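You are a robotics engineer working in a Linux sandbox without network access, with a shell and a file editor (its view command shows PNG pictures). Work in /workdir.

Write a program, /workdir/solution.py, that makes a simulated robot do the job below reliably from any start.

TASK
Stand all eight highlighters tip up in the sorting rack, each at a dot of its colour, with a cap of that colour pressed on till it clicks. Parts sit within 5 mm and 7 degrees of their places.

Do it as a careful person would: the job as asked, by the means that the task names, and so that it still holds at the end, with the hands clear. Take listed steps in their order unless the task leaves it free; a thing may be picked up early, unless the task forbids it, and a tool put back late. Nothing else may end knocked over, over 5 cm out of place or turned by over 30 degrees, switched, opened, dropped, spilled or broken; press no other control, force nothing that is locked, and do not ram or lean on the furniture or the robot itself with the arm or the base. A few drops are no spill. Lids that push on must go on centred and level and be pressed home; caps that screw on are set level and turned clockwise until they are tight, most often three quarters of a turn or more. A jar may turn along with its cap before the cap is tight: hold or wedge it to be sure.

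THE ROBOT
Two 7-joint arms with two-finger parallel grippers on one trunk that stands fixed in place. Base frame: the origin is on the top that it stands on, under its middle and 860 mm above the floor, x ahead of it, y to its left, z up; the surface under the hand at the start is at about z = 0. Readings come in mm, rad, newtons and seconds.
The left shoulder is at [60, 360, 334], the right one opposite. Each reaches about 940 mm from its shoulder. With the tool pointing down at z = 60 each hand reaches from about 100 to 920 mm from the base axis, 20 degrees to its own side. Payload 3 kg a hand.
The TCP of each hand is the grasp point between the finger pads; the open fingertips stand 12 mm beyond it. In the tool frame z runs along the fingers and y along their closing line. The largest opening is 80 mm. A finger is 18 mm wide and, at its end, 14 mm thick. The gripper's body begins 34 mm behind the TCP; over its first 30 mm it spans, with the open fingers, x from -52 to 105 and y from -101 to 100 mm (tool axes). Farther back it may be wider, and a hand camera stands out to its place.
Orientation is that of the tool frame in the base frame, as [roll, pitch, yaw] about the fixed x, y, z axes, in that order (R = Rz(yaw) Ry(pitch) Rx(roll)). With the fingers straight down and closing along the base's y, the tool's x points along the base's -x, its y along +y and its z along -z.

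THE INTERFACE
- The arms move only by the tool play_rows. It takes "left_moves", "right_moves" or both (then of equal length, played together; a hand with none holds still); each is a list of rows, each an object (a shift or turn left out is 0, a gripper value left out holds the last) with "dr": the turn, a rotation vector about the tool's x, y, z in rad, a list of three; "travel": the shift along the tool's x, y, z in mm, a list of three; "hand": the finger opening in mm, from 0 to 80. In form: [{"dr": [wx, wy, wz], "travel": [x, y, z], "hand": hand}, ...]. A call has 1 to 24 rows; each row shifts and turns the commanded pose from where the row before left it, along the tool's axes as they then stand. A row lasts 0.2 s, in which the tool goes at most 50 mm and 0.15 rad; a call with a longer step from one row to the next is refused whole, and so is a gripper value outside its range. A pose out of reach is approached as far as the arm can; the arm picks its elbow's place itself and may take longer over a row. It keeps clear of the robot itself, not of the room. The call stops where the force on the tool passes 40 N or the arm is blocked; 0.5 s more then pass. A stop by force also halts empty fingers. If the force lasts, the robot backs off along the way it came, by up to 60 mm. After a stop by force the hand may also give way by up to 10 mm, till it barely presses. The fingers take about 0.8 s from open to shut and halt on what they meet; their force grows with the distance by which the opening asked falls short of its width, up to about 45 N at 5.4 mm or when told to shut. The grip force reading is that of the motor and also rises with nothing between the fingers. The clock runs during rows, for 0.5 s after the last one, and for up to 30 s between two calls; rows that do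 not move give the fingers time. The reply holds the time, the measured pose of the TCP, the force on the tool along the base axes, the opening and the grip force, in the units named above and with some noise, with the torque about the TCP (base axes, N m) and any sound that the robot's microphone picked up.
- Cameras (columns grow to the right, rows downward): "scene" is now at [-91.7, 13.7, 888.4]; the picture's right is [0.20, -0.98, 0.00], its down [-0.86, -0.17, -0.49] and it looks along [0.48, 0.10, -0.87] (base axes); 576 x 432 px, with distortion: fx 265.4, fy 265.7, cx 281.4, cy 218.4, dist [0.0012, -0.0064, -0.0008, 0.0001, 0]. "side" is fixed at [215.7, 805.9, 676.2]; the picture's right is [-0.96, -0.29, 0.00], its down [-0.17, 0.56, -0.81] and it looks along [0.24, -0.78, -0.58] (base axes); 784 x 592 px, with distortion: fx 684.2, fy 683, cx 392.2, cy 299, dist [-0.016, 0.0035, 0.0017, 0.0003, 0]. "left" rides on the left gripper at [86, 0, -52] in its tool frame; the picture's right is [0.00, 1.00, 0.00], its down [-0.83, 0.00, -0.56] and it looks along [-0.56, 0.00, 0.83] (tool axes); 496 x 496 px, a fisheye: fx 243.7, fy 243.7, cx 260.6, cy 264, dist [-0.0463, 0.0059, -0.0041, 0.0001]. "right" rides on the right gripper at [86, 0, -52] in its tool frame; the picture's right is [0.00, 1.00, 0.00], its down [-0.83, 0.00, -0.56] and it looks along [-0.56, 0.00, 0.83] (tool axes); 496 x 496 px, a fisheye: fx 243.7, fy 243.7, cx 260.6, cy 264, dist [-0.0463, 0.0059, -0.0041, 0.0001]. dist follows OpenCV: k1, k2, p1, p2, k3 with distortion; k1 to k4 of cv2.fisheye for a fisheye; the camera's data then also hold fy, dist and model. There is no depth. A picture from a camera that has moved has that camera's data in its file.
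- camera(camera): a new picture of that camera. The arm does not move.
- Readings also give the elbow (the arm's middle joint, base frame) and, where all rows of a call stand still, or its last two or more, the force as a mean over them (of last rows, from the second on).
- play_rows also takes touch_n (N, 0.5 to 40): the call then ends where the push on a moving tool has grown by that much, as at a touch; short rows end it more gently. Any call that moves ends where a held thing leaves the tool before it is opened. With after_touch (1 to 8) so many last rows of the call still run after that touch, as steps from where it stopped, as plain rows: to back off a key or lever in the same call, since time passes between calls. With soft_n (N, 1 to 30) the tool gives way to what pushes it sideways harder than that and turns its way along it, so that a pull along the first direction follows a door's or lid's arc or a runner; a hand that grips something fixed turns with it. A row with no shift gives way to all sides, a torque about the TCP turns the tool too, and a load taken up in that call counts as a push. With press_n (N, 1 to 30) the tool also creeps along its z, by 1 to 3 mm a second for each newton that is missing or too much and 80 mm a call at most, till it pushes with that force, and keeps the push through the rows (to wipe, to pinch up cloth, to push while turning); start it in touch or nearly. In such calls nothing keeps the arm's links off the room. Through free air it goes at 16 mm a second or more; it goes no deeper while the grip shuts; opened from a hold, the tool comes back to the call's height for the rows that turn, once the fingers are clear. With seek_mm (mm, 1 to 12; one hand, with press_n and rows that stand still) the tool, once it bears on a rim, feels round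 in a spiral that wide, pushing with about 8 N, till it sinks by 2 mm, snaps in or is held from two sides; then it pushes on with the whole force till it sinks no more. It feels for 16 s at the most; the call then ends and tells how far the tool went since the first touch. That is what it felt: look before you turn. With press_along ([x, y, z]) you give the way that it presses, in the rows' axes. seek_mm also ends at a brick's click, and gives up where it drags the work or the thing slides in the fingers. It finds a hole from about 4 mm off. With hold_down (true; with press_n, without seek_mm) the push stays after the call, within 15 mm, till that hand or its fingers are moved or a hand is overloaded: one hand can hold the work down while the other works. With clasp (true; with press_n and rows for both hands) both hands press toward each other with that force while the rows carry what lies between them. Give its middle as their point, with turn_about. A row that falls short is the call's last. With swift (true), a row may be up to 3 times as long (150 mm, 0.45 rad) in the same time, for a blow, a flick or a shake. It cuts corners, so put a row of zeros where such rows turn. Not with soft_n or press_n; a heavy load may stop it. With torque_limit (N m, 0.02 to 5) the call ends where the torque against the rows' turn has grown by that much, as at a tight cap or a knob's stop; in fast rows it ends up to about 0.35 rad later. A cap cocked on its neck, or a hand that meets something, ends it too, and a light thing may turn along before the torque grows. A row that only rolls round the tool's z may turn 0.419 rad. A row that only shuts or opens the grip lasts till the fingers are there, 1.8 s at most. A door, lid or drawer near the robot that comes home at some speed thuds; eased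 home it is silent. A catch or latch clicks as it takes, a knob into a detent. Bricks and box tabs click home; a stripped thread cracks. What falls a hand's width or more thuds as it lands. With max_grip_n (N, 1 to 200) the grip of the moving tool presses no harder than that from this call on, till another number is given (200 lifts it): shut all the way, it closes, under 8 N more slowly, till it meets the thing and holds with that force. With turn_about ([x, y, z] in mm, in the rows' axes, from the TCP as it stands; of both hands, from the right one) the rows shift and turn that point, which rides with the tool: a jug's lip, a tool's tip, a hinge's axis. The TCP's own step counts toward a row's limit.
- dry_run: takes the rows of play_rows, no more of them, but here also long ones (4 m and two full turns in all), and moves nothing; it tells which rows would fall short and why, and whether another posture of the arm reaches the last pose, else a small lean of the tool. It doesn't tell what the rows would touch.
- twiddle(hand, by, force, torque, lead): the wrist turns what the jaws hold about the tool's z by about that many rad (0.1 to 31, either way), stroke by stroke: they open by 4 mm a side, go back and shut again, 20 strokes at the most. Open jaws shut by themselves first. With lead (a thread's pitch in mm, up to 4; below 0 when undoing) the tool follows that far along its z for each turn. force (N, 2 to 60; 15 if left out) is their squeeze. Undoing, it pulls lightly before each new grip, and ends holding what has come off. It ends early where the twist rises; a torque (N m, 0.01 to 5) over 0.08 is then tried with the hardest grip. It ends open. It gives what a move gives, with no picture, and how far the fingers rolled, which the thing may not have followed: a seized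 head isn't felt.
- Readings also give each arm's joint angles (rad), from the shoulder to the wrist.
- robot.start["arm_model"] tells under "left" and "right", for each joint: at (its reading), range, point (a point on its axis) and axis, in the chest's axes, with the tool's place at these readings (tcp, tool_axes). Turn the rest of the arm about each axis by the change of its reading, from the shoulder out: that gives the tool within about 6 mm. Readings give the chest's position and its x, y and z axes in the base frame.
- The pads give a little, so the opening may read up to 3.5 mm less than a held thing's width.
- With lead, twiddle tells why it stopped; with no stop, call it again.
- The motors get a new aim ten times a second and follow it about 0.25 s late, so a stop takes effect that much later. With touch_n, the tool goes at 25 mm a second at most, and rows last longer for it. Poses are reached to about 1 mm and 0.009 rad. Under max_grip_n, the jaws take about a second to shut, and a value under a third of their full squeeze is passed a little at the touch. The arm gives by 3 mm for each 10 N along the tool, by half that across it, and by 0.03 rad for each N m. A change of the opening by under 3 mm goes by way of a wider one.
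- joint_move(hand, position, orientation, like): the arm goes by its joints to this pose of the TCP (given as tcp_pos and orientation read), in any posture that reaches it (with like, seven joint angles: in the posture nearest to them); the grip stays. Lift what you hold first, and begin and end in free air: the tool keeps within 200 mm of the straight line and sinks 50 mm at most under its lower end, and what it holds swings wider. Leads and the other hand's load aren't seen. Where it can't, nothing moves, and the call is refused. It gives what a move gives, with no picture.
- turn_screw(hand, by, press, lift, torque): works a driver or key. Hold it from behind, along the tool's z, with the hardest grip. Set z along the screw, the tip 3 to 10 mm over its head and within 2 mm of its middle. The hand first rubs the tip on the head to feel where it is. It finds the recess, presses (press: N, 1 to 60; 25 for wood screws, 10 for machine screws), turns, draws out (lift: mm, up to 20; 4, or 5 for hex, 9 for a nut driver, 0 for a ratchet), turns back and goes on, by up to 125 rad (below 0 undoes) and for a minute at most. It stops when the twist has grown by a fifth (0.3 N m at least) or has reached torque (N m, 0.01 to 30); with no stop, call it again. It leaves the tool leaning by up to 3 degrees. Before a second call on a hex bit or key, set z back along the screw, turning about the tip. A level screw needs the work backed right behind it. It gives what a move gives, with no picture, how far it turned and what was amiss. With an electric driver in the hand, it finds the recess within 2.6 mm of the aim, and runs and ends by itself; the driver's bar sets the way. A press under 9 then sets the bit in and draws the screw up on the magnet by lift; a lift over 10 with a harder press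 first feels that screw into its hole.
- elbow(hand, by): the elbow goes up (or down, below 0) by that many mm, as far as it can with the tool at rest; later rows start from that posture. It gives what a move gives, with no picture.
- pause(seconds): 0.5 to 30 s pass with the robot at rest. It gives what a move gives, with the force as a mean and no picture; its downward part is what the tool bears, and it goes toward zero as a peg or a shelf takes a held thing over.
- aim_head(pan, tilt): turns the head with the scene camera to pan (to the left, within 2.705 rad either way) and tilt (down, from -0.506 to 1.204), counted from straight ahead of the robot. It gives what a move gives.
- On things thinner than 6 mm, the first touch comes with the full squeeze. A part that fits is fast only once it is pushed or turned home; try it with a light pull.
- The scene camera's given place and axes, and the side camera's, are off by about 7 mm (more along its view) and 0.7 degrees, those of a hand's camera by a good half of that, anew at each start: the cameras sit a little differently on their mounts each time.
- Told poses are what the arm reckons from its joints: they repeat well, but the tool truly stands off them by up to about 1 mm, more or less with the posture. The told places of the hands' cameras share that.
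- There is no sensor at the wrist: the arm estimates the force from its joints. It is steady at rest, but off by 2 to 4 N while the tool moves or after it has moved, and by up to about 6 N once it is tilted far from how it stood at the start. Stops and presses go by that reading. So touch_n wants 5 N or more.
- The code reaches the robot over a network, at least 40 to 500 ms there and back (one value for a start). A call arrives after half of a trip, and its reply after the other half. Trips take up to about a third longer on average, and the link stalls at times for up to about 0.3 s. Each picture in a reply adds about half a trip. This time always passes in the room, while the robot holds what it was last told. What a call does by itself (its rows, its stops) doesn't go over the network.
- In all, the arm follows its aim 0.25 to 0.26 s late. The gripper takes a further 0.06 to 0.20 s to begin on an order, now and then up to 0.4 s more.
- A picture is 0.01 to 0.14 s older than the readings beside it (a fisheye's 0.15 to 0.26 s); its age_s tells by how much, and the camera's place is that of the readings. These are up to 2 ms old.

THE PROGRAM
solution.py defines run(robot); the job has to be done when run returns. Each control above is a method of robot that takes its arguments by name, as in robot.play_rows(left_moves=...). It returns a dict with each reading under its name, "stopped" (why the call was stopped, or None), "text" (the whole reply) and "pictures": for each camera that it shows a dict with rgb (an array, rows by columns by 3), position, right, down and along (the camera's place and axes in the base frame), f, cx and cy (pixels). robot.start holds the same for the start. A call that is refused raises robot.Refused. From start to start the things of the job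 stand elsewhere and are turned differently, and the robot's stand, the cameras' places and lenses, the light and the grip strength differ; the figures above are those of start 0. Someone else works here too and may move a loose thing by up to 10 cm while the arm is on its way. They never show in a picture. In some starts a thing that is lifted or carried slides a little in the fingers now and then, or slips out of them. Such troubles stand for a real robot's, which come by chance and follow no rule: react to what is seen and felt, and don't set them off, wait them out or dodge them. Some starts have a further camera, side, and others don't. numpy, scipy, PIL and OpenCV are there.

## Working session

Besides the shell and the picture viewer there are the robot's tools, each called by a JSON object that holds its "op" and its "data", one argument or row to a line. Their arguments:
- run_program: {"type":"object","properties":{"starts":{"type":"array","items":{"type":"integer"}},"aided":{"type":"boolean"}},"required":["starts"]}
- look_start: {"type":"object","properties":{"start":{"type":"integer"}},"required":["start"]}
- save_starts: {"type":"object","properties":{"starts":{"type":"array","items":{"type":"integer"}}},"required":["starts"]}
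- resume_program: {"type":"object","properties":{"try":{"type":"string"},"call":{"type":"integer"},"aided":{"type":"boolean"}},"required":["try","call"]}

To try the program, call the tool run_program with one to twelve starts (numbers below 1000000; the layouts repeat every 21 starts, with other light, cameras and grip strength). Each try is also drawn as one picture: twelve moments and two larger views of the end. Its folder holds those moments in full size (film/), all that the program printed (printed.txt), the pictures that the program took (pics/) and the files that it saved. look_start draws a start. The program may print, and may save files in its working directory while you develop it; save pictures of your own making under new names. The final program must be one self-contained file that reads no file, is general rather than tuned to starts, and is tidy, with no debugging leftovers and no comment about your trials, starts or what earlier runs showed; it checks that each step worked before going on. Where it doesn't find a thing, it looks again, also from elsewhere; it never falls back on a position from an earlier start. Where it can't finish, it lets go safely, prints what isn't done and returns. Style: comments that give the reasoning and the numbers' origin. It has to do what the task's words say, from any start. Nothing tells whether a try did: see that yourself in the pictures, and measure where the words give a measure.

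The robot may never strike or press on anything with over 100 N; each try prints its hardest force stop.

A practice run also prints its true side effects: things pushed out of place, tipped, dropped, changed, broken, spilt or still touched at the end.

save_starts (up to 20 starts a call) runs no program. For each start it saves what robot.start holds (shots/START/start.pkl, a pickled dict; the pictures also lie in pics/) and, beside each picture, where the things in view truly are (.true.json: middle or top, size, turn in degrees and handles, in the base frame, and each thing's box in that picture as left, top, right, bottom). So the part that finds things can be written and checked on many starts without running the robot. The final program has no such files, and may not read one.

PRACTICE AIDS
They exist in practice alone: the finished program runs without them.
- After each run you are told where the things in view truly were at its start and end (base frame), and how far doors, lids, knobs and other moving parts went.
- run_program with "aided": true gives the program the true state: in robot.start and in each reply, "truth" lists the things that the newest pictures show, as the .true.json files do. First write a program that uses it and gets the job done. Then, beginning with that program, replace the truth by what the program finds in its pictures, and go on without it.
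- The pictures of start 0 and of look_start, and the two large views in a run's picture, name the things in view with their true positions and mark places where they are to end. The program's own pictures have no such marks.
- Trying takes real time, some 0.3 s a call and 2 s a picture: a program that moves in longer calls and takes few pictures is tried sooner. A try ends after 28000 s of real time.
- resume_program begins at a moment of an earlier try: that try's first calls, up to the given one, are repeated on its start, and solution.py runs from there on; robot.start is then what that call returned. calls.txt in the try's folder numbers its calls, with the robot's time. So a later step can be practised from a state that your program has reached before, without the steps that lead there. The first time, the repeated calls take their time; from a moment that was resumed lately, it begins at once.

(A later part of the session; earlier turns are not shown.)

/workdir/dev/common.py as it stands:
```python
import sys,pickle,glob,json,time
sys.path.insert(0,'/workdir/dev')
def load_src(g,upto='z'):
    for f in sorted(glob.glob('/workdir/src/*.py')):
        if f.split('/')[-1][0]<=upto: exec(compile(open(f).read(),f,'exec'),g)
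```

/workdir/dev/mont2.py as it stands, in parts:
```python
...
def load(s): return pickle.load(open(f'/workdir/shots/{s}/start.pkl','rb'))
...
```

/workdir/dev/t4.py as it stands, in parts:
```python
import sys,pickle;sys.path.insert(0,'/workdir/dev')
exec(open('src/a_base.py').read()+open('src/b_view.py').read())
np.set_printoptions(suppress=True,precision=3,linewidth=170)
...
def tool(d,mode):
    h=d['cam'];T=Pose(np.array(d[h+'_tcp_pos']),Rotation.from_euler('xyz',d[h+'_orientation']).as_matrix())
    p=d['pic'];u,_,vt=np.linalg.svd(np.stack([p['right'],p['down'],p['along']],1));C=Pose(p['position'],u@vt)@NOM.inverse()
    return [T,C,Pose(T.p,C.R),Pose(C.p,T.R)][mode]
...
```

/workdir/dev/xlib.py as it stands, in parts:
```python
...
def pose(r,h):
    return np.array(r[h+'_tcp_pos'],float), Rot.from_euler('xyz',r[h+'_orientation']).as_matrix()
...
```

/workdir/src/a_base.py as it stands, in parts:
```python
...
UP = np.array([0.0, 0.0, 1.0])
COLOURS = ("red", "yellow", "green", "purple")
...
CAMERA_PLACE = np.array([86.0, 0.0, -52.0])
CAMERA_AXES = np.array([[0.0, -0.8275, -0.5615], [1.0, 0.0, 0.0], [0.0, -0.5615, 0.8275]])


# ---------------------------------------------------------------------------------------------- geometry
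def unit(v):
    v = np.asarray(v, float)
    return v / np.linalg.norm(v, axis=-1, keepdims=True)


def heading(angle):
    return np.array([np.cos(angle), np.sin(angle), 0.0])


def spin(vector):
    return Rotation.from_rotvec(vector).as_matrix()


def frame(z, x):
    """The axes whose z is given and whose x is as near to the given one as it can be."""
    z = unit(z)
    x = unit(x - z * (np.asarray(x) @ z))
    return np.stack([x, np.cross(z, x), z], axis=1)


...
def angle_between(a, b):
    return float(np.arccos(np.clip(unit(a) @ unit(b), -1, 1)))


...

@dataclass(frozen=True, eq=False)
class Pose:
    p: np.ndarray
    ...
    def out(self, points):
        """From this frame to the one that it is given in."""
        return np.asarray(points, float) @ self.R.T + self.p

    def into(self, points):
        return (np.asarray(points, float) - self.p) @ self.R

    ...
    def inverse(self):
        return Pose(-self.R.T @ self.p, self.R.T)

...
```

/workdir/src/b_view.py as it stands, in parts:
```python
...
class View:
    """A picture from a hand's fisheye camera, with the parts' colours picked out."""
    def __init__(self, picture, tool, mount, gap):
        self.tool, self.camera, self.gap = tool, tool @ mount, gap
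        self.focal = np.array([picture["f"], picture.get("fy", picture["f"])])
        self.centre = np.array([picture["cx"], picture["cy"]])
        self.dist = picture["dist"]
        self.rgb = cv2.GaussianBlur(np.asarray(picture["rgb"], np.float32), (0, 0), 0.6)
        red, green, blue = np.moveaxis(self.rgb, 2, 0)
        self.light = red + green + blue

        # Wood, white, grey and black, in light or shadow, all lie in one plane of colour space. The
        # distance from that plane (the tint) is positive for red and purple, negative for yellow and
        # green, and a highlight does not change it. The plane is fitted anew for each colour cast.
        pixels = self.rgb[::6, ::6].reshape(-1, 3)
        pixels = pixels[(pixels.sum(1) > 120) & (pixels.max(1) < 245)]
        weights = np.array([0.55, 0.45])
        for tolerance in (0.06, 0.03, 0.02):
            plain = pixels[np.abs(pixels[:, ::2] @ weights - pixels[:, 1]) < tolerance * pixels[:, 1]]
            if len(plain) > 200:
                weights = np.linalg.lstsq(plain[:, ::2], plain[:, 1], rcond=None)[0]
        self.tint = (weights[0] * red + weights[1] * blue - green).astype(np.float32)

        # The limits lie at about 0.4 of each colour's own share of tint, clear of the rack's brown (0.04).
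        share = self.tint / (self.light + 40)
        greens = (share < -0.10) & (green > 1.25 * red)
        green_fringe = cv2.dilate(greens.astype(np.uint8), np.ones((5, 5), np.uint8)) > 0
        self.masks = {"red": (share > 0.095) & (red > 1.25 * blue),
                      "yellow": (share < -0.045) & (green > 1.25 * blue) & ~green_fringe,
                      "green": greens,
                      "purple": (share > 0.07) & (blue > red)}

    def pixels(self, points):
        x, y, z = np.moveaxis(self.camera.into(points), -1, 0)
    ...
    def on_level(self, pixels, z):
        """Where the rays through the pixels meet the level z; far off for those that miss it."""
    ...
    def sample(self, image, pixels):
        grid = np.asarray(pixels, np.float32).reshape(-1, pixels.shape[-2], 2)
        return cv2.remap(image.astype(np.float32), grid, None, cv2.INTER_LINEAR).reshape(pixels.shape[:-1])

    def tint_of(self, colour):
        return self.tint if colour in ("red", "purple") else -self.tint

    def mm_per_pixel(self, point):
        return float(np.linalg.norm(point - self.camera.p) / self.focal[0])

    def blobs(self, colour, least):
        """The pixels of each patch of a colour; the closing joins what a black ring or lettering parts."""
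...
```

View /workdir/view/a.png

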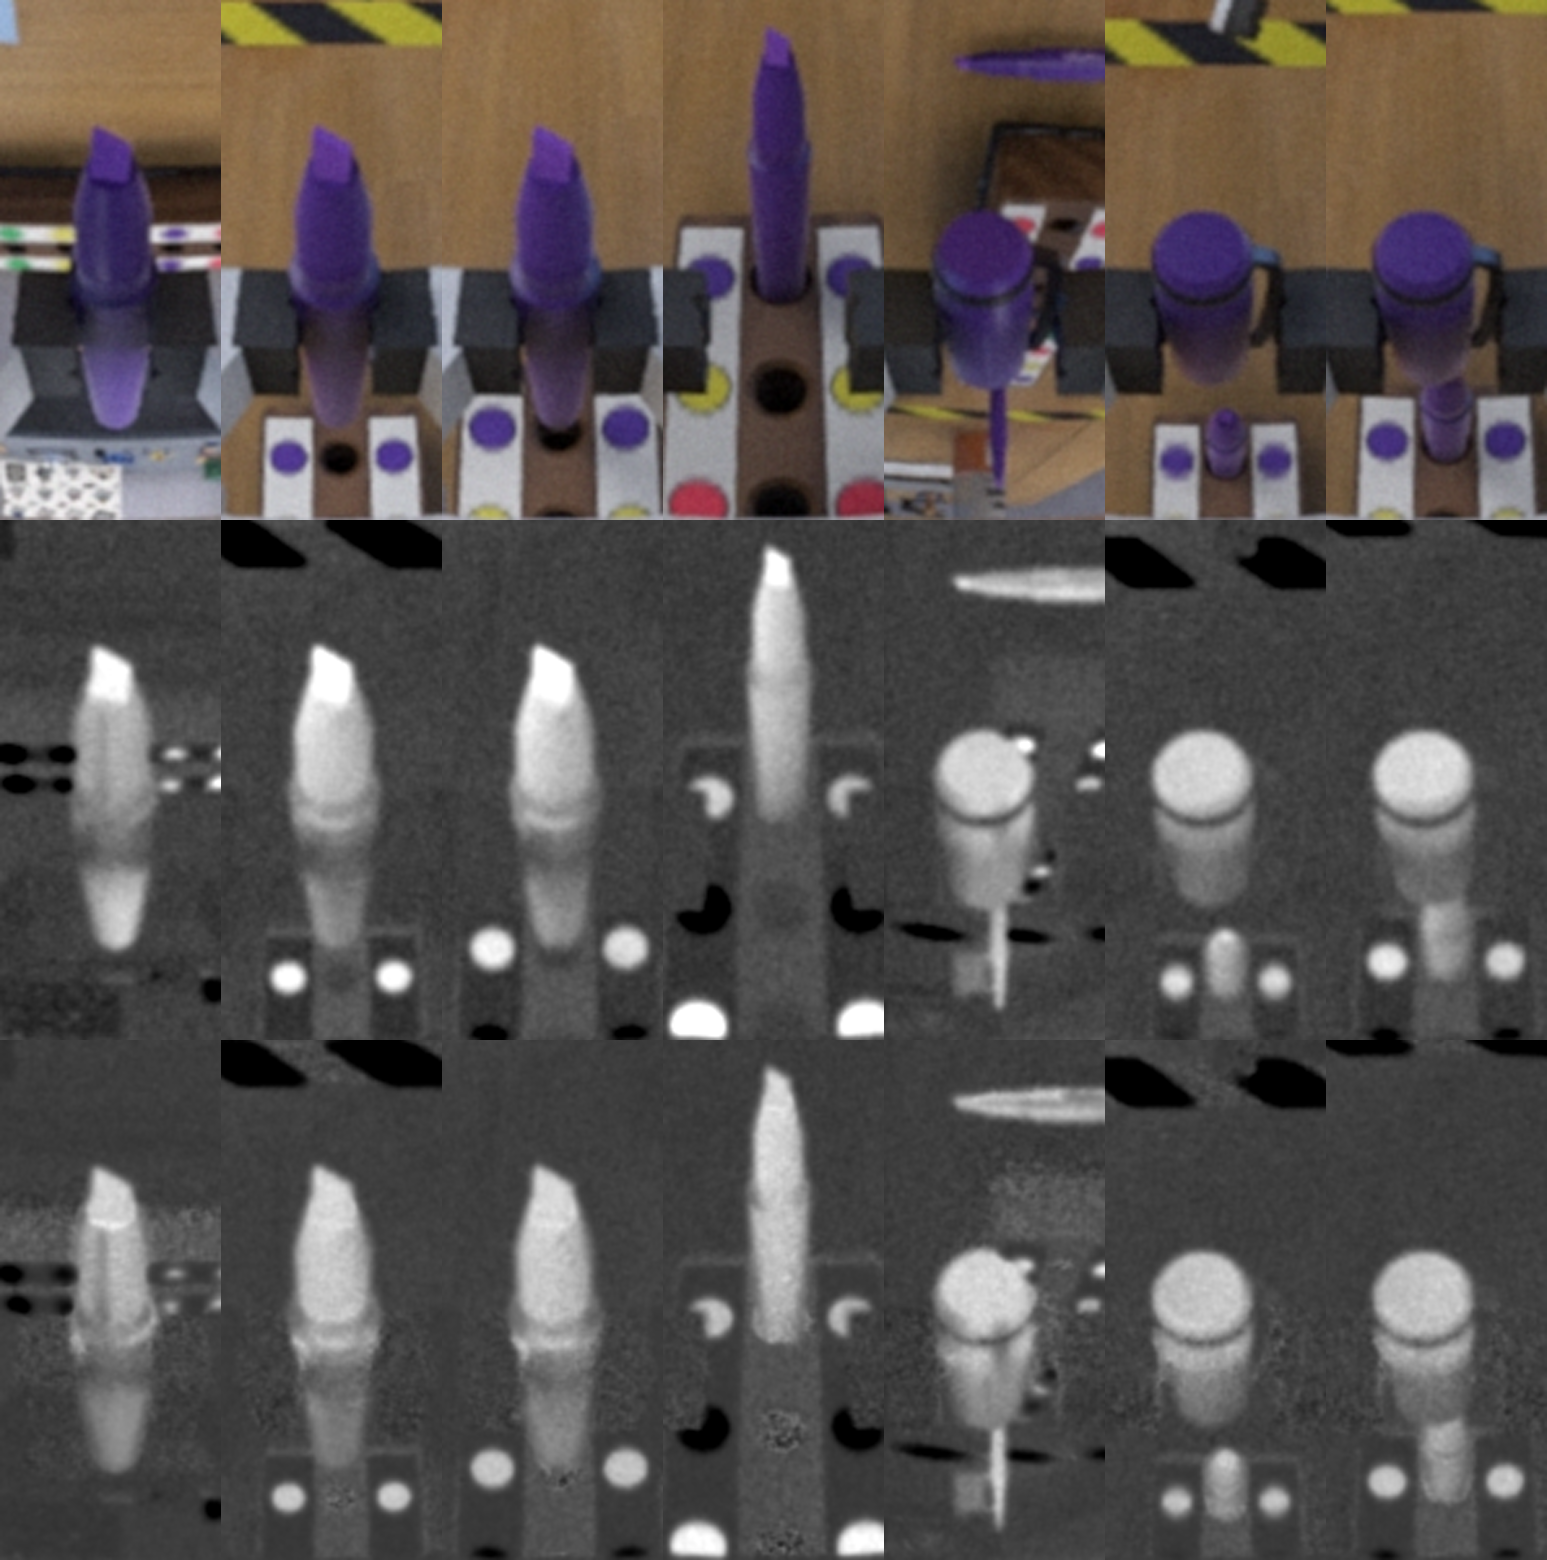

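View /workdir/shots/11/pics/000_scene.png

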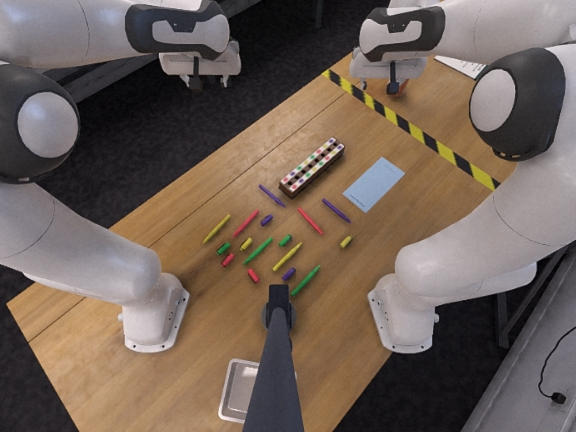

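```bash
cd /workdir; python - <<'E'
s=open('src/b_view.py').read()
s=s.replace('''    def tint_of(self, colour):
        return self.tint if colour in ("red", "purple") else -self.tint
''','''    def tint_of(self, colour, pixels):
        """How much of the colour there is at the pixels: the tint, but for the other colour of its sign."""
        sign, other = {"red": (1, "purple"), "purple": (1, "red"),
                       "yellow": (-1, "green"), "green": (-1, "yellow")}[colour]
        return np.maximum(sign * self.sample(self.tint, pixels), 0) * (1 - self.sample(self.masks[other], pixels))

    def shows(self, points):
        """Which of the points lie in the lens's circle and are not behind the fingers or the hand."""
        seen = unit(self.camera.into(points))[..., 2] > np.cos(FIELD)
        seen &= ((self.pixels(points) > 3) & (self.pixels(points) < np.array(self.tint.shape[::-1]) - 4)).all(-1)
        eye, points = self.tool.into(self.camera.p), self.tool.into(points)
        boxes = [((-30, -104, -90), (24, 104, -32))]
        for side in (1, -1):
            boxes += [((-10, side * (self.gap / 2 + 0.5), -11), (10, side * (self.gap / 2 + 16), 13)),
                      ((-12, side * (self.gap / 2 + 3), -34), (12, side * (self.gap / 2 + 29), -7))]
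        for corner, opposite in boxes:
            seen &= ~through_box(eye, points, corner, opposite)
        return seen
''')
s=s.replace('''        grid = np.asarray(pixels, np.float32).reshape(-1, pixels.shape[-2], 2)
        return cv2.remap(image.astype(np.float32), grid, None, cv2.INTER_LINEAR).reshape(pixels.shape[:-1])''','''        return cv2.remap(image, pixels.astype(np.float32), None, cv2.INTER_LINEAR)''')
s=s.replace('''        self.masks = {"red": (share > 0.095) & (red > 1.25 * blue),
                      "yellow": (share < -0.045) & (green > 1.25 * blue) & ~green_fringe,
                      "green": greens,
                      "purple": (share > 0.07) & (blue > red)}
''','''        masks = {"red": (share > 0.095) & (red > 1.25 * blue),
                 "yellow": (share < -0.045) & (green > 1.25 * blue) & ~green_fringe,
                 "green": greens,
                 "purple": (share > 0.055) & (blue > red)}
        self.masks = {colour: mask.astype(np.float32) for colour, mask in masks.items()}
''')
open('src/b_view.py','w').write(s)
s=open('src/a_base.py').read()
s=s.replace('''0.8275]])
''','''0.8275]])
FIELD = 1.06  # the fisheye's circle ends a little beyond this angle from its axis
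''')
s=s.replace('''@dataclass(frozen=True, eq=False)
class Pose:''','''def through_box(eye, points, corner, opposite):
    """Whether the lines of sight from the eye to the points pass through an axis-aligned box."""
    sight = points - eye + 1e-9
    a, b = (np.asarray(corner) - eye) / sight, (np.asarray(opposite) - eye) / sight
    return np.maximum(np.minimum(a, b).max(-1), 0) < np.minimum(np.maximum(a, b).min(-1), 1)


@dataclass(frozen=True, eq=False)
class Pose:''')
open('src/a_base.py','w').write(s)
E
cat > src/c_parts.py <<'E'


class Shape:
    """A kind of part as a body of revolution about x, from its foot (a pen's tail, a cap's mouth) up."""

    def __init__(self, name, profile, unsure):
        self.name, self.unsure = name, unsure
        self.heights, self.radii = np.array(profile, float).T
        self.length, self.radius = self.heights[-1], self.radii.max()
        around = np.linspace(0, 2 * np.pi, 36, endpoint=False)
        self.skin = np.array([(s, r * np.cos(a), r * np.sin(a)) for s, r in profile for a in around])


# Profiles (height, radius) read off close pictures. Unsure are the stretches where the colour's edge is
# not the convex outline: the step at the pen's shoulder, its chisel nib, and the cap's black ring.
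PEN = Shape("pen", [(0, 4.8), (0.7, 5.4), (2, 5.7), (30, 6.3), (60, 6.65), (96.5, 6.85), (104, 5.8), (110, 5.2),
                    (116, 4.2), (120, 3.3), (123.5, 2.4), (129, 1.2)], unsure=[(96.6, 105), (123, 130)])
CAP = Shape("cap", [(0, 7.6), (0.5, 7.8), (15, 7.85), (28, 7.75), (36, 7.5), (43, 7.1), (46, 6.7), (47.4, 6.0),
                    (48, 4.8)], unsure=[(41.5, 46)])
RING = 44.0


@dataclass(frozen=True, eq=False)
class Part:
    shape: Shape
    colour: str
    pose: Pose
    grain: float = 0.0  # mm per pixel of the picture that it was measured in

    def at(self, height):
        return self.pose.p + np.multiply.outer(height, self.axis)

    @property
    def axis(self):
        return self.pose.R[:, 0]

    @property
    def middle(self):
        return self.at(self.shape.length / 2)

    def carried(self, by):
        return replace(self, pose=by @ self.pose)

    def __str__(self):
        return f"{self.colour} {self.shape.name}"


def lying(shape, colour, middle, direction):
    """A part on the table. The pen's barrel thickens toward its shoulder, which lifts that end."""
    slope, foot_level = (0.011, 5.9) if shape is PEN else (0.0, shape.radius)
    axis = unit(unit(direction * [1, 1, 0]) + slope * UP)
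    foot = (middle - axis * shape.length / 2) * [1, 1, 0] + foot_level * UP
    return Part(shape, colour, Pose(foot, frame(UP - axis * axis[2], axis)))


def outline(view, part):
    """Points of the part's outline in its own frame, with their pixels and outward normals."""
    skin = part.shape.skin
    rays = view.camera.into(part.pose.out(skin))
    rays = rays @ frame(rays.mean(0), np.array([1.0, 0.0, 0.0]))
    hull = cv2.convexHull((1000 * rays[:, :2] / rays[:, 2:]).astype(np.float32), returnPoints=False)[:, 0]
    loop = skin[np.r_[hull, hull[0]]]
    way = np.r_[0, np.cumsum(np.linalg.norm(np.diff(view.pixels(part.pose.out(loop)), axis=0), axis=1))]
    points = np.stack([np.interp(np.linspace(0, way[-1], 140, endpoint=False), way, c) for c in loop.T], 1)
    pixels = view.pixels(part.pose.out(points))
    normals = unit(np.roll(pixels, -1, 0) - np.roll(pixels, 1, 0) + 1e-9) @ [[0, -1], [1, 0]]
    sure = np.all([(points[:, 0] < low) | (points[:, 0] > high) for low, high in part.shape.unsure], axis=0)
    return points[sure], pixels[sure], normals[sure]


def edge_offsets(view, colour, pixels, normals, reach):
    """How far along each normal the nearest place is where the colour ends; nan where there is none."""
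    steps = np.arange(-reach - 2.5, reach + 2.6, 0.5)
    tint = view.tint_of(colour, pixels[:, None] + steps[:, None] * normals[:, None])
    means = (tint[:, :-3] + tint[:, 1:-2] + tint[:, 2:-1] + tint[:, 3:]) / 4
    inner, outer = means[:, :-5], means[:, 5:]
    fall = inner - outer
    before, here, after = fall[:, :-2], fall[:, 1:-1], fall[:, 2:]
    # The grain of the tint is about 1.5 grey levels.
    edge = (here >= before) & (here > after) & (here > 5) & (outer < 0.55 * inner)[:, 1:-1]
    offsets = np.where(edge, steps[5:-5] + 0.25 * (after - before) / (2 * here - before - after + 1e-6), np.inf)
    nearest = offsets[np.arange(len(offsets)), np.abs(offsets).argmin(1)]
    return np.where(np.isfinite(nearest), nearest, np.nan)


def fit(view, part, spread, pivot, hidden=None):
    """Move a part till its outline lies on the edges of its colour.

    spread says how far it may be from the guess: along its own x, y, z and about y and z at the height
    pivot. Returns the part and the share of its visible outline that then lies on an edge.
    """
    spread, pivot = np.array(spread, float), np.array([pivot, 0.0, 0.0])

    def moved(change):
        R = spin(np.r_[0, change[3:]])
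        return replace(part, pose=part.pose @ Pose(pivot + change[:3] - R @ pivot, R))

    change, share = np.zeros(5), 0.0
    for reach in (12, 8, 5, 3, 3, 3):
        now = moved(change * spread)
        points, pixels, normals = outline(view, now)
        seen = view.shows(now.pose.out(points))
        if hidden is not None:
            seen &= ~hidden(now.pose.out(points))
        offsets = edge_offsets(view, part.colour, pixels, normals, reach)
        use = seen & np.isfinite(offsets)
        if use.sum() < 20:
            return part, 0.0
        share = np.sum(np.abs(offsets[use]) < 1.0) / seen.sum()
        slopes = np.stack([((view.pixels(moved((change + step) * spread).pose.out(points)) - pixels) * normals).sum(1)
                           for step in 0.01 * np.eye(5)], 1)[use] / 0.01
        # Neighbouring edges err alike, so each counts as if it were off by a pixel; outliers count less.
        weighted = slopes.T / (1 + (offsets[use] / (reach / 3)) ** 2)
        change += np.linalg.solve(weighted @ slopes + np.eye(5), weighted @ offsets[use] - change)
    return moved(change * spread), share


def ring_darkness(view, cap):
    """By what share the colour dips where the cap's ring should be, on the side toward the camera."""
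    eye = cap.pose.into(view.camera.p)
    around = np.arctan2(eye[2], eye[1]) + np.linspace(-0.7, 0.7, 7)
    heights = np.array([RING - 10, RING - 7, RING - 1, RING, RING + 1])
    points = np.stack(np.broadcast_arrays(heights[:, None], 7.1 * np.cos(around), 7.1 * np.sin(around)), -1)
    tint = view.tint_of(cap.colour, view.pixels(cap.pose.out(points))).mean(1)
    return 1 - tint[2:].min() / (tint[:2].mean() + 1e-6)


def lying_parts(view, hidden):
    """The pens and caps that the view shows whole, lying on the table."""
    found = []
    for colour in COLOURS:
        for blob in view.blobs(colour, 40):
            points = view.on_level(blob, 7.0)
            grain = view.mm_per_pixel(points.mean(0))
            if grain > COARSEST or hidden(points).mean() > 0.3:
                continue
            direction = np.linalg.eigh(np.cov(points.T))[1][:, 2]
            along = (points - points.mean(0)) @ direction
            middle = points.mean(0) + direction * (along.min() + along.max()) / 2
            shape = PEN if np.ptp(along) > 85 else CAP
            if not 0.7 < np.ptp(along) / shape.length < 1.5:
                continue
            tries = []
            for sign in (1, -1):
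                part, share = fit(view, lying(shape, colour, middle, sign * direction), (10, 5, 0.01, 1e-4, 0.2),
                                  shape.length / 2, hidden)
                tries.append((share + (ring_darkness(view, part) if shape is CAP else 0), share, part))
            _, share, part = max(tries, key=lambda t: t[0])
            if DEBUG is not None: DEBUG.append((part, grain, [t[:2] for t in tries]))
            if share > 0.7 and in_full_view(view, part, hidden):
                found.append(replace(part, grain=grain))
    return found


def in_full_view(view, part, hidden):
    points = part.at(np.linspace(-3, part.shape.length + 3, 12))
    return view.mm_per_pixel(part.middle) < COARSEST and view.shows(points).all() and not hidden(points).any()


COARSEST = 2.0
DEBUG = None
E
cat > dev/t8.py <<'E'
from common import *
load_src(globals(),'c')
np.set_printoptions(suppress=True,precision=2,linewidth=170)
x=pickle.load(open('dev/cal0.pkl','rb'))
NOM=Pose(CAMERA_PLACE,CAMERA_AXES);M=NOM@Pose(x[9:12],spin(x[6:9]))
def view(d):
    h=d['cam'];T=Pose(np.array(d[h+'_tcp_pos']),Rotation.from_euler('xyz',d[h+'_orientation']).as_matrix())
    return View(d['pic'],T,M,d[h+'_finger_gap'])
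L=pickle.load(open('runs/010_start0/log.pkl','rb'));L5=pickle.load(open('runs/005_start0/log.pkl','rb'));L7=pickle.load(open('runs/007_start0/log.pkl','rb'))
def truth(n):
    T=json.load(open(f'shots/{n}/pics/000_scene.true.json'));T=T if isinstance(T,list) else T['things'];out=[]
    for i,t in enumerate(T):
        d=heading(np.radians(t['yaw']-(0 if i in(0,2,4) else 90)))
        out.append(lying(PEN if i<8 else CAP,['purple','yellow','red','green','yellow','green','purple','red'][i%8],np.array(t['centre'])+(1.9*np.cross(UP,d) if i>=8 else 0),d))
    return out
TR=truth(0)
nohid=lambda p:np.zeros(p.shape[:-1],bool)
if __name__=='__main__':
  for name,d in [(i,L[i]) for i in (0,2,4,7,8,9,10,11)]+[('5.0',L5[0]),('5.4',L5[4]),('7.1',L7[1])]:
    v=view(d);DEBUG=[];t=time.time();F=lying_parts(v,nohid);print(name,len(F),round(time.time()-t,2))
    for p,g,tr in DEBUG:
        q=min(TR,key=lambda q:np.linalg.norm(q.middle-p.middle))
        print('   ',f'{str(p):12}',f'{g:.2f}','OK' if any(f.pose is p.pose for f in F) else '--',(p.middle-q.middle)@q.pose.R,round(np.degrees(angle_between(p.axis,q.axis)),1),np.array(tr).ravel())
E
python dev/t8.py
```

```text
0 2 0.09
    red pen      1.51 -- [2.44 0.28 0.24] 0.0 [0.98 0.98 1.   1.  ]
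    yellow pen   1.98 -- [-287.78  456.35    3.4 ] 25.5 [0.62 0.62 0.59 0.59]
    yellow cap   1.77 -- [-32.5    0.78   1.6 ] 1.4 [0.45 0.43 0.65 0.34]
    purple pen   1.20 OK [ 1.25 -0.83  0.01] 0.2 [1.  1.  0.8 0.8]
    purple cap   1.39 OK [-0.04  0.82 -0.  ] 3.9 [1.05 0.83 1.58 0.94]
2 6 0.17
    red pen      1.51 -- [2.02 0.29 0.05] 0.0 [0.99 0.99 1.   1.  ]
    red pen      1.44 -- [ 2.2  -0.05  0.14] 0.7 [1.   1.   0.99 0.99]
    yellow cap   1.77 -- [ 1.08  1.21 -0.  ] 3.1 [1.19 0.99 1.72 1.  ]
    yellow pen   1.71 OK [ 1.31 -0.75  0.02] 0.2 [1.   1.   0.92 0.92]
    yellow cap   1.64 -- [ 0.54 -2.63 -0.  ] 4.3 [-17929.28      0.94      1.47      1.  ]
    green pen    1.73 OK [-14.09   0.76   0.25] 178.7 [0.92 0.92 1.   1.  ]
    green cap    1.55 OK [-4.5  -0.14 -0.  ] 178.3 [1.5  0.91 1.17 0.9 ]
    green pen    2.00 -- [ 2.75 -0.36  0.03] 1.0 [0.98 0.98 1.   1.  ]
    purple pen   1.13 OK [ 1.3  -0.59  0.01] 0.3 [0.99 0.99 0.84 0.84]
    purple cap   1.41 OK [-0.97  1.18 -0.  ] 1.9 [1.55 0.95 1.18 0.91]
    purple pen   1.42 OK [2.82 0.89 0.05] 0.3 [1.   1.   0.95 0.95]
4 1 0.04
    yellow cap   1.57 -- [ 0.77 -2.9  -0.  ] 3.0 [1.51 1.   1.02 0.92]
    purple pen   1.39 OK [ 3.29  1.25 -0.  ] 0.4 [0.98 0.98 0.9  0.9 ]
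7 9 0.15
    red cap      0.84 OK [0.43 0.08 0.  ] 3.2 [0.86 0.82 1.5  0.91]
    red pen      0.85 OK [ 0.06 -0.58  0.02] 0.3 [0.98 0.98 0.75 0.75]
    yellow pen   0.68 OK [ 0.52  0.11 -0.01] 0.0 [1.  1.  0.8 0.8]
    yellow cap   0.75 OK [0.09 0.13 0.  ] 3.2 [1.01 0.91 1.72 1.  ]
    yellow pen   1.06 -- [ 0.27 -1.18  0.02] 0.3 [0.69 0.69 0.59 0.59]
    green cap    0.73 OK [0.87 0.82 0.  ] 3.2 [1.66 0.97 0.79 0.84]
    green pen    0.68 OK [-0.28  0.04  0.02] 0.3 [0.98 0.98 0.67 0.67]
    green cap    0.98 OK [ 1.96 -0.07 -0.  ] 3.8 [1.55 0.87 0.74 0.73]
    purple cap   0.83 OK [-0.86  0.19 -0.  ] 2.6 [1.63 0.97 1.03 0.88]
    purple pen   1.11 OK [0.78 0.46 0.03] 0.1 [0.97 0.97 0.85 0.85]
8 10 0.22
    red cap      0.81 OK [1.21 0.5  0.  ] 2.5 [1.67 1.   0.91 0.91]
    red pen      0.88 OK [0.36 0.53 0.02] 0.0 [0.92 0.92 0.69 0.69]
    red cap      1.14 -- [-4.62 -0.86 -0.  ] 177.6 [1.18 0.74 1.35 0.81]
    red pen      1.14 OK [ 0.23 -1.49  0.02] 0.6 [0.94 0.94 0.8  0.8 ]
    yellow cap   1.00 -- [1.33 0.87 0.  ] 3.5 [1.22 1.   1.87 1.  ]
    yellow pen   0.72 OK [0.61 0.42 0.  ] 0.2 [1.   1.   0.77 0.77]
    yellow cap   1.03 OK [ 0.7  -0.45  0.  ] 3.5 [1.59 0.97 0.96 0.86]
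    yellow pen   1.42 -- [ 1.24 -2.53  0.07] 1.2 [0.63 0.63 0.68 0.68]
    green pen    0.65 OK [1.1  0.59 0.01] 0.6 [0.65 0.65 0.99 0.99]
    green cap    0.84 OK [ 1.52  1.55 -0.  ] 2.4 [0.64 0.71 1.43 0.79]
    green pen    0.90 OK [-0.14 -0.44  0.02] 0.2 [0.97 0.97 0.79 0.79]
    purple cap   0.66 OK [1.11 0.2  0.  ] 3.3 [1.81 1.   0.9  0.85]
    purple cap   1.31 -- [-40.47   4.23   1.69] 2.3 [1.3  0.95 1.04 0.94]
    purple cap   1.04 OK [-1.04 -0.78 -0.  ] 3.1 [1.53 0.98 0.95 0.87]
9 9 0.19
    red cap      0.63 OK [-0.8  0.6 -0. ] 3.1 [0.93 0.91 1.79 1.  ]
    red pen      0.90 OK [-0.54 -0.17  0.05] 0.1 [0.8  0.8  0.98 0.98]
    red pen      1.55 -- [1.84 2.39 0.04] 0.8 [0.78 0.78 0.78 0.78]
    yellow pen   0.75 OK [-0.63 -0.3   0.03] 0.2 [0.99 0.99 0.73 0.73]
    yellow cap   0.80 OK [-0.69  0.76  0.  ] 3.1 [1.63 0.98 1.12 0.84]
    yellow pen   1.16 OK [ 2.87 -0.39  0.02] 0.3 [0.91 0.91 0.72 0.72]
    yellow cap   1.95 OK [ 5.24 -2.49 -0.  ] 10.5 [0.83 0.76 1.5  0.79]
    green cap    0.60 OK [-0.81  0.55 -0.  ] 2.4 [0.92 0.88 1.9  1.  ]
    green pen    1.29 -- [-3.86 -2.94  0.02] 3.1 [1.   1.   0.85 0.85]
    green pen    0.86 OK [-1.35  0.54  0.05] 0.5 [0.96 0.96 0.62 0.62]
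    green cap    1.20 OK [ 1.34 -0.5  -0.  ] 5.5 [1.58 0.9  0.92 0.75]
    purple cap   1.47 -- [-0.34 -4.84  0.  ] 28.5 [0.13 0.   0.25 0.  ]
    purple pen   1.39 -- [0.29 2.3  0.02] 0.5 [0.96 0.96 0.9  0.9 ]
10 7 0.23
    red pen      0.60 OK [0.74 0.03 0.02] 0.3 [0.98 0.98 0.63 0.63]
    red cap      1.42 OK [ 1.29 -0.81 -0.  ] 6.4 [1.51 1.   1.05 0.88]
    red cap      1.28 -- [43.74 -5.47  0.76] 5.2 [1.79 1.   1.21 1.  ]
    red cap      1.14 -- [  9.96 -39.08   0.  ] 27.0 [0.65 0.64 1.21 0.44]
    yellow cap   0.63 OK [ 1.06 -0.24  0.  ] 3.1 [1.65 0.9  0.79 0.84]
    yellow pen   0.75 OK [0.15 0.01 0.03] 0.2 [0.6  0.6  0.96 0.96]
    yellow cap   1.21 OK [-0.3 -0.6 -0. ] 5.1 [1.11 0.88 1.43 0.98]
    yellow cap   1.67 -- [39.29  1.45  0.81] 21.0 [0.48 0.   0.1  0.  ]
    green pen    0.78 -- [-0.5   0.08 -0.04] 0.6 [0.58 0.58 0.93 0.93]
    green cap    0.82 -- [-0.53  1.7  -0.  ] 5.4 [0.66 0.53 1.31 0.54]
    green pen    1.05 OK [ 2.2  -0.56  0.03] 0.1 [0.93 0.93 0.79 0.79]
    green cap    1.58 -- [ 4.67 -3.56 -0.  ] 14.0 [0.99 0.46 0.73 0.55]
    purple cap   0.78 -- [ 0.61 -0.91 -0.  ] 1.0 [1.32 0.84 1.66 1.  ]
    purple pen   0.82 -- [0.3  1.89 0.1 ] 0.3 [0.98 0.98 0.83 0.83]
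    purple cap   1.00 -- [ 0.71 -0.27 -0.  ] 4.2 [1.88 0.89 0.9  0.89]
    purple pen   1.14 OK [ 0.19 -0.11  0.04] 0.2 [0.93 0.93 0.84 0.84]
11 7 0.16
    red cap      0.60 OK [ 0.35  0.93 -0.  ] 2.6 [1.77 0.94 0.94 0.92]
    red pen      1.23 -- [-0.    1.13  0.03] 0.1 [0.96 0.96 0.87 0.87]
    red cap      1.14 OK [ 0.24 -0.42  0.  ] 2.5 [0.99 0.9  1.49 0.98]
    yellow pen   0.91 OK [1.31 0.53 0.02] 0.3 [0.84 0.84 1.   1.  ]
    yellow cap   1.17 OK [-0.3 -0.5  0. ] 2.9 [1.1  0.92 1.59 1.  ]
    yellow pen   1.56 -- [-0.6  -4.25  0.02] 2.7 [0.63 0.63 0.41 0.41]
    green pen    0.68 OK [ 2.07  0.89 -0.  ] 0.5 [0.71 0.71 1.   1.  ]
    green cap    1.12 -- [ 0.04  2.69 -0.  ] 1.4 [0.56 0.55 1.13 0.64]
    green cap    1.37 OK [ 0.42 -1.5  -0.  ] 2.8 [1.51 0.93 0.85 0.78]
    purple cap   0.72 OK [ 1.13  0.65 -0.  ] 3.2 [0.74 0.76 1.59 0.91]
    purple cap   1.36 -- [-15.41  -0.29   0.  ] 177.8 [0.32 0.   1.75 1.  ]
5.0 5 0.11
    red pen      0.99 OK [-0.13 -1.46  0.05] 0.7 [0.95 0.95 0.81 0.81]
    red pen      1.84 OK [ 5.45 -4.05  0.08] 1.6 [0.89 0.89 0.94 0.94]
    yellow cap   0.66 OK [-0.23  0.73 -0.  ] 3.4 [1.67 0.8  0.62 0.56]
    yellow pen   1.34 OK [-4.12  2.38  0.07] 0.9 [0.71 0.71 0.39 0.39]
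    green cap    1.17 -- [20.54  6.    1.01] 178.5 [0.17 0.   1.16 0.16]
    green pen    1.59 -- [-44.17  12.97   0.62] 161.5 [0.36 0.36 0.32 0.32]
    purple pen   0.62 OK [0.37 0.58 0.04] 0.4 [0.95 0.95 0.52 0.52]
    purple cap   1.53 -- [33.05 -0.92  0.88] 171.1 [-0.07  0.    0.53  0.  ]
5.4 7 0.15
    red pen      1.32 OK [ 2.73 -0.61  0.01] 0.4 [0.99 0.99 0.9  0.9 ]
    red cap      1.93 -- [ 2.16 -2.94 -0.  ] 6.2 [1.6  1.   1.21 1.  ]
    yellow cap   1.08 OK [ 0.42 -0.72 -0.  ] 3.5 [1.64 1.   1.08 0.96]
    yellow pen   1.60 OK [ 0.4  -0.49  0.02] 0.1 [0.95 0.95 0.77 0.77]
    green pen    1.58 OK [ 0.67 -0.29  0.03] 0.2 [0.83 0.83 0.97 0.97]
    green cap    1.65 -- [-1.01  1.54 -0.  ] 8.7 [1.09 0.65 1.04 0.71]
    green pen    1.91 OK [3.7  0.56 0.06] 0.3 [1.   1.   0.99 0.99]
    purple cap   1.51 OK [-3.39 -0.21 -0.  ] 175.0 [1.25 0.95 1.43 0.91]
    purple cap   1.81 -- [ 2.6  -0.11 -0.  ] 8.7 [0.81 0.63 1.34 0.67]
    purple pen   1.86 OK [ 3.74 -0.97  0.02] 0.4 [1. 1. 1. 1.]
7.1 6 0.17
    red pen      0.52 OK [-0.53 -0.37  0.03] 0.1 [0.57 0.57 0.98 0.98]
    red pen      0.96 OK [1.63 0.99 0.02] 0.0 [0.98 0.98 0.82 0.82]
    yellow cap   0.45 OK [-0.49  0.45  0.  ] 3.0 [0.78 0.72 1.89 0.95]
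    yellow pen   0.65 -- [-1.15 -0.21 -0.  ] 0.3 [0.93 0.93 0.73 0.73]
    yellow cap   0.68 -- [-34.43   0.1    1.62] 174.9 [0.27 0.26 0.31 0.24]
    yellow cap   1.36 -- [ 2.91 -1.72 -0.  ] 11.2 [1.25 0.62 0.58 0.57]
    green pen    0.46 -- [-0.89  0.34  0.15] 0.4 [0.99 0.99 0.63 0.63]
    green cap    0.90 -- [28.61 28.71  0.  ] 6.7 [1.45 0.73 1.04 0.69]
    green cap    0.64 OK [1.26 0.13 0.  ] 3.5 [1.71 0.94 0.74 0.77]
    purple cap   0.61 OK [-1.16  0.57 -0.  ] 2.7 [1.71 0.98 1.04 0.79]
    purple pen   0.90 OK [-0.31  1.26  0.03] 0.4 [0.93 0.93 0.75 0.75]
```

```bash
cd /workdir; cat > dev/t9.py <<'E'
from t8 import *
def draw(d,v,parts,sl=np.s_[240:440,205:310],k=4):
    im=cv2.resize(d['pic']['rgb'][sl],None,fx=k,fy=k,interpolation=cv2.INTER_CUBIC)
    im=np.clip(im*1.5,0,255).astype('u1')
    for p in parts:
        pts,px,n=outline(v,p);seen=v.shows(p.pose.out(pts));off=edge_offsets(v,p.colour,px,n,3)
        for q,s,o in zip(px,seen,off):
            cv2.circle(im,tuple(((q-[sl[1].start,sl[0].start]+.5)*k).astype(int).tolist()),1,(0,255,0) if s and abs(o)<1 else (255,0,0) if s else (0,0,255),-1)
    return im
if __name__=='__main__':
  ims=[]
  for LL,i0,idx in((L5,0,(3,4,5,8)),(L7,1,(3,4,5,7))):
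    F=lying_parts(view(LL[i0]),nohid);T=view(LL[3]).tool
    p=min(F,key=lambda p:np.linalg.norm(p.middle-T.p));held=p.carried(T.inverse())
    print(p,'prior foot',held.pose.p,'axis',held.axis,'grip',(-held.pose.p)@held.axis)
    g=(-held.pose.p)@held.axis
    for i in idx:
        v=view(LL[i]);q,sh=fit(v,held.carried(v.tool),(5,2,2,.08,.01 if p.shape is PEN else .02),g);h=q.carried(v.tool.inverse())
        print('  ',i,h.pose.p,np.degrees(h.axis),h.at(g),round(sh,2))
        if i!=3: ims.append(draw(LL[i],v,[q]))
    # slid starts
    v=view(LL[5]);q0,_=fit(v,held.carried(v.tool),(5,2,2,.08,.01),g)
    for ds,dz,a in((8,0,0),(-8,0,0),(15,0,0),(-15,0,0),(0,4,0),(0,-4,0),(0,0,.15),(0,0,-.15),(0,0,.3),(0,0,-.3)):
        R=spin([0,a,0]);pv=np.array([g,0,0]);h=replace(held,pose=held.pose@Pose(pv+[ds,0,dz]-R@pv,R))
        q,sh=fit(v,h.carried(v.tool),(8,2,3,.15,.01),g);print('     ',ds,dz,a,(q.pose.p-q0.pose.p)@q0.pose.R,round(np.degrees(angle_between(q.axis,q0.axis)),1),round(sh,2))
  v=view(L7[0]);hole=x[:3]-heading(x[3])*3.5*34;hole[2]=8
  p=Part(PEN,'purple',Pose(hole,frame([0,1,0],UP)));box=lambda P:P[...,2]<46
  q,sh=fit(v,p,(2,1,1,.04,.04),0,box);print('standing',q.pose.p-hole,q.at(129)-hole,sh)
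  ims.append(draw(L7[0],v,[q]))
  cv2.imwrite('view/a.png',np.vstack([np.hstack(ims[:4]),np.hstack(ims[4:]+ims[-1:])])[...,::-1])
E
python dev/t9.py
```

```text
purple pen prior foot [-78.8   -1.11  23.93] axis [ 0.98  0.01 -0.19] grip 81.9273964220959
   3 [-80.58  -0.18  23.64] [ 56.31   0.24 -10.59] [-0.06  0.16  8.5 ] 0.72
   4 [-79.33  -0.05  22.87] [ 56.28   0.12 -10.73] [1.15 0.12 7.52] 0.71
   5 [-79.85   0.    20.81] [56.49  0.05 -9.56] [0.93 0.08 7.14] 0.69
   8 [-78.45  -0.04  22.3 ] [ 56.27   0.07 -10.79] [2.01 0.07 6.87] 0.77
      8 0 0 [ 0.02 -0.02  0.36] 0.2 0.69
      -8 0 0 [ 0.22 -0.   -0.26] 0.3 0.69
      15 0 0 [ 0.33 -0.02  0.16] 0.1 0.69
      -15 0 0 [-0.57 -0.02  0.93] 0.7 0.69
      0 4 0 [-0.19 -0.02  1.05] 0.6 0.67
      0 -4 0 [-0.52  0.    0.65] 0.6 0.67
      0 0 0.15 [-0.73  0.    1.39] 1.0 0.68
      0 0 -0.15 [ 0.22  0.01 -0.06] 0.1 0.69
      0 0 0.3 [-0.94 -0.02  1.73] 1.3 0.67
      0 0 -0.3 [ 0.29  0.01 -0.22] 0.3 0.68
purple cap prior foot [-25.18  -4.51  12.22] axis [ 0.98  0.05 -0.17] grip 27.120525773437745
   3 [-26.44  -2.24  12.83] [56.51  0.62 -9.46] [ 0.3  -1.95  8.36] 0.78
   4 [-25.68  -2.34  12.24] [56.49  0.69 -9.58] [ 1.06 -2.01  7.7 ] 0.59
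   5 [-23.81  -2.1   12.31] [ 56.1    0.06 -11.62] [ 2.75 -2.07  6.81] 0.54
   7 [-24.57  -2.05  12.57] [ 56.21  -0.08 -11.11] [ 2.03 -2.09  7.3 ] 0.48
      8 0 0 [ 0.44 -0.03  0.08] 0.2 0.5
      -8 0 0 [ 0.04  0.01 -0.  ] 0.0 0.51
      15 0 0 [0.85 0.01 0.15] 0.5 0.54
      -15 0 0 [-12.19  -0.5   -2.95] 2.0 0.33
      0 4 0 [0.9  0.03 0.16] 0.5 0.54
      0 -4 0 [-0.43 -0.05 -0.12] 0.2 0.52
      0 0 0.15 [ 0.25 -0.01  0.05] 0.1 0.53
      0 0 -0.15 [ 0.38 -0.02  0.06] 0.2 0.51
      0 0 0.3 [0.16 0.03 0.02] 0.1 0.52
      0 0 -0.3 [0.91 0.09 0.08] 0.7 0.52
standing [-0.16  0.07 -0.82] [  0.07  -1.11 128.17] 0.927710843373494
```

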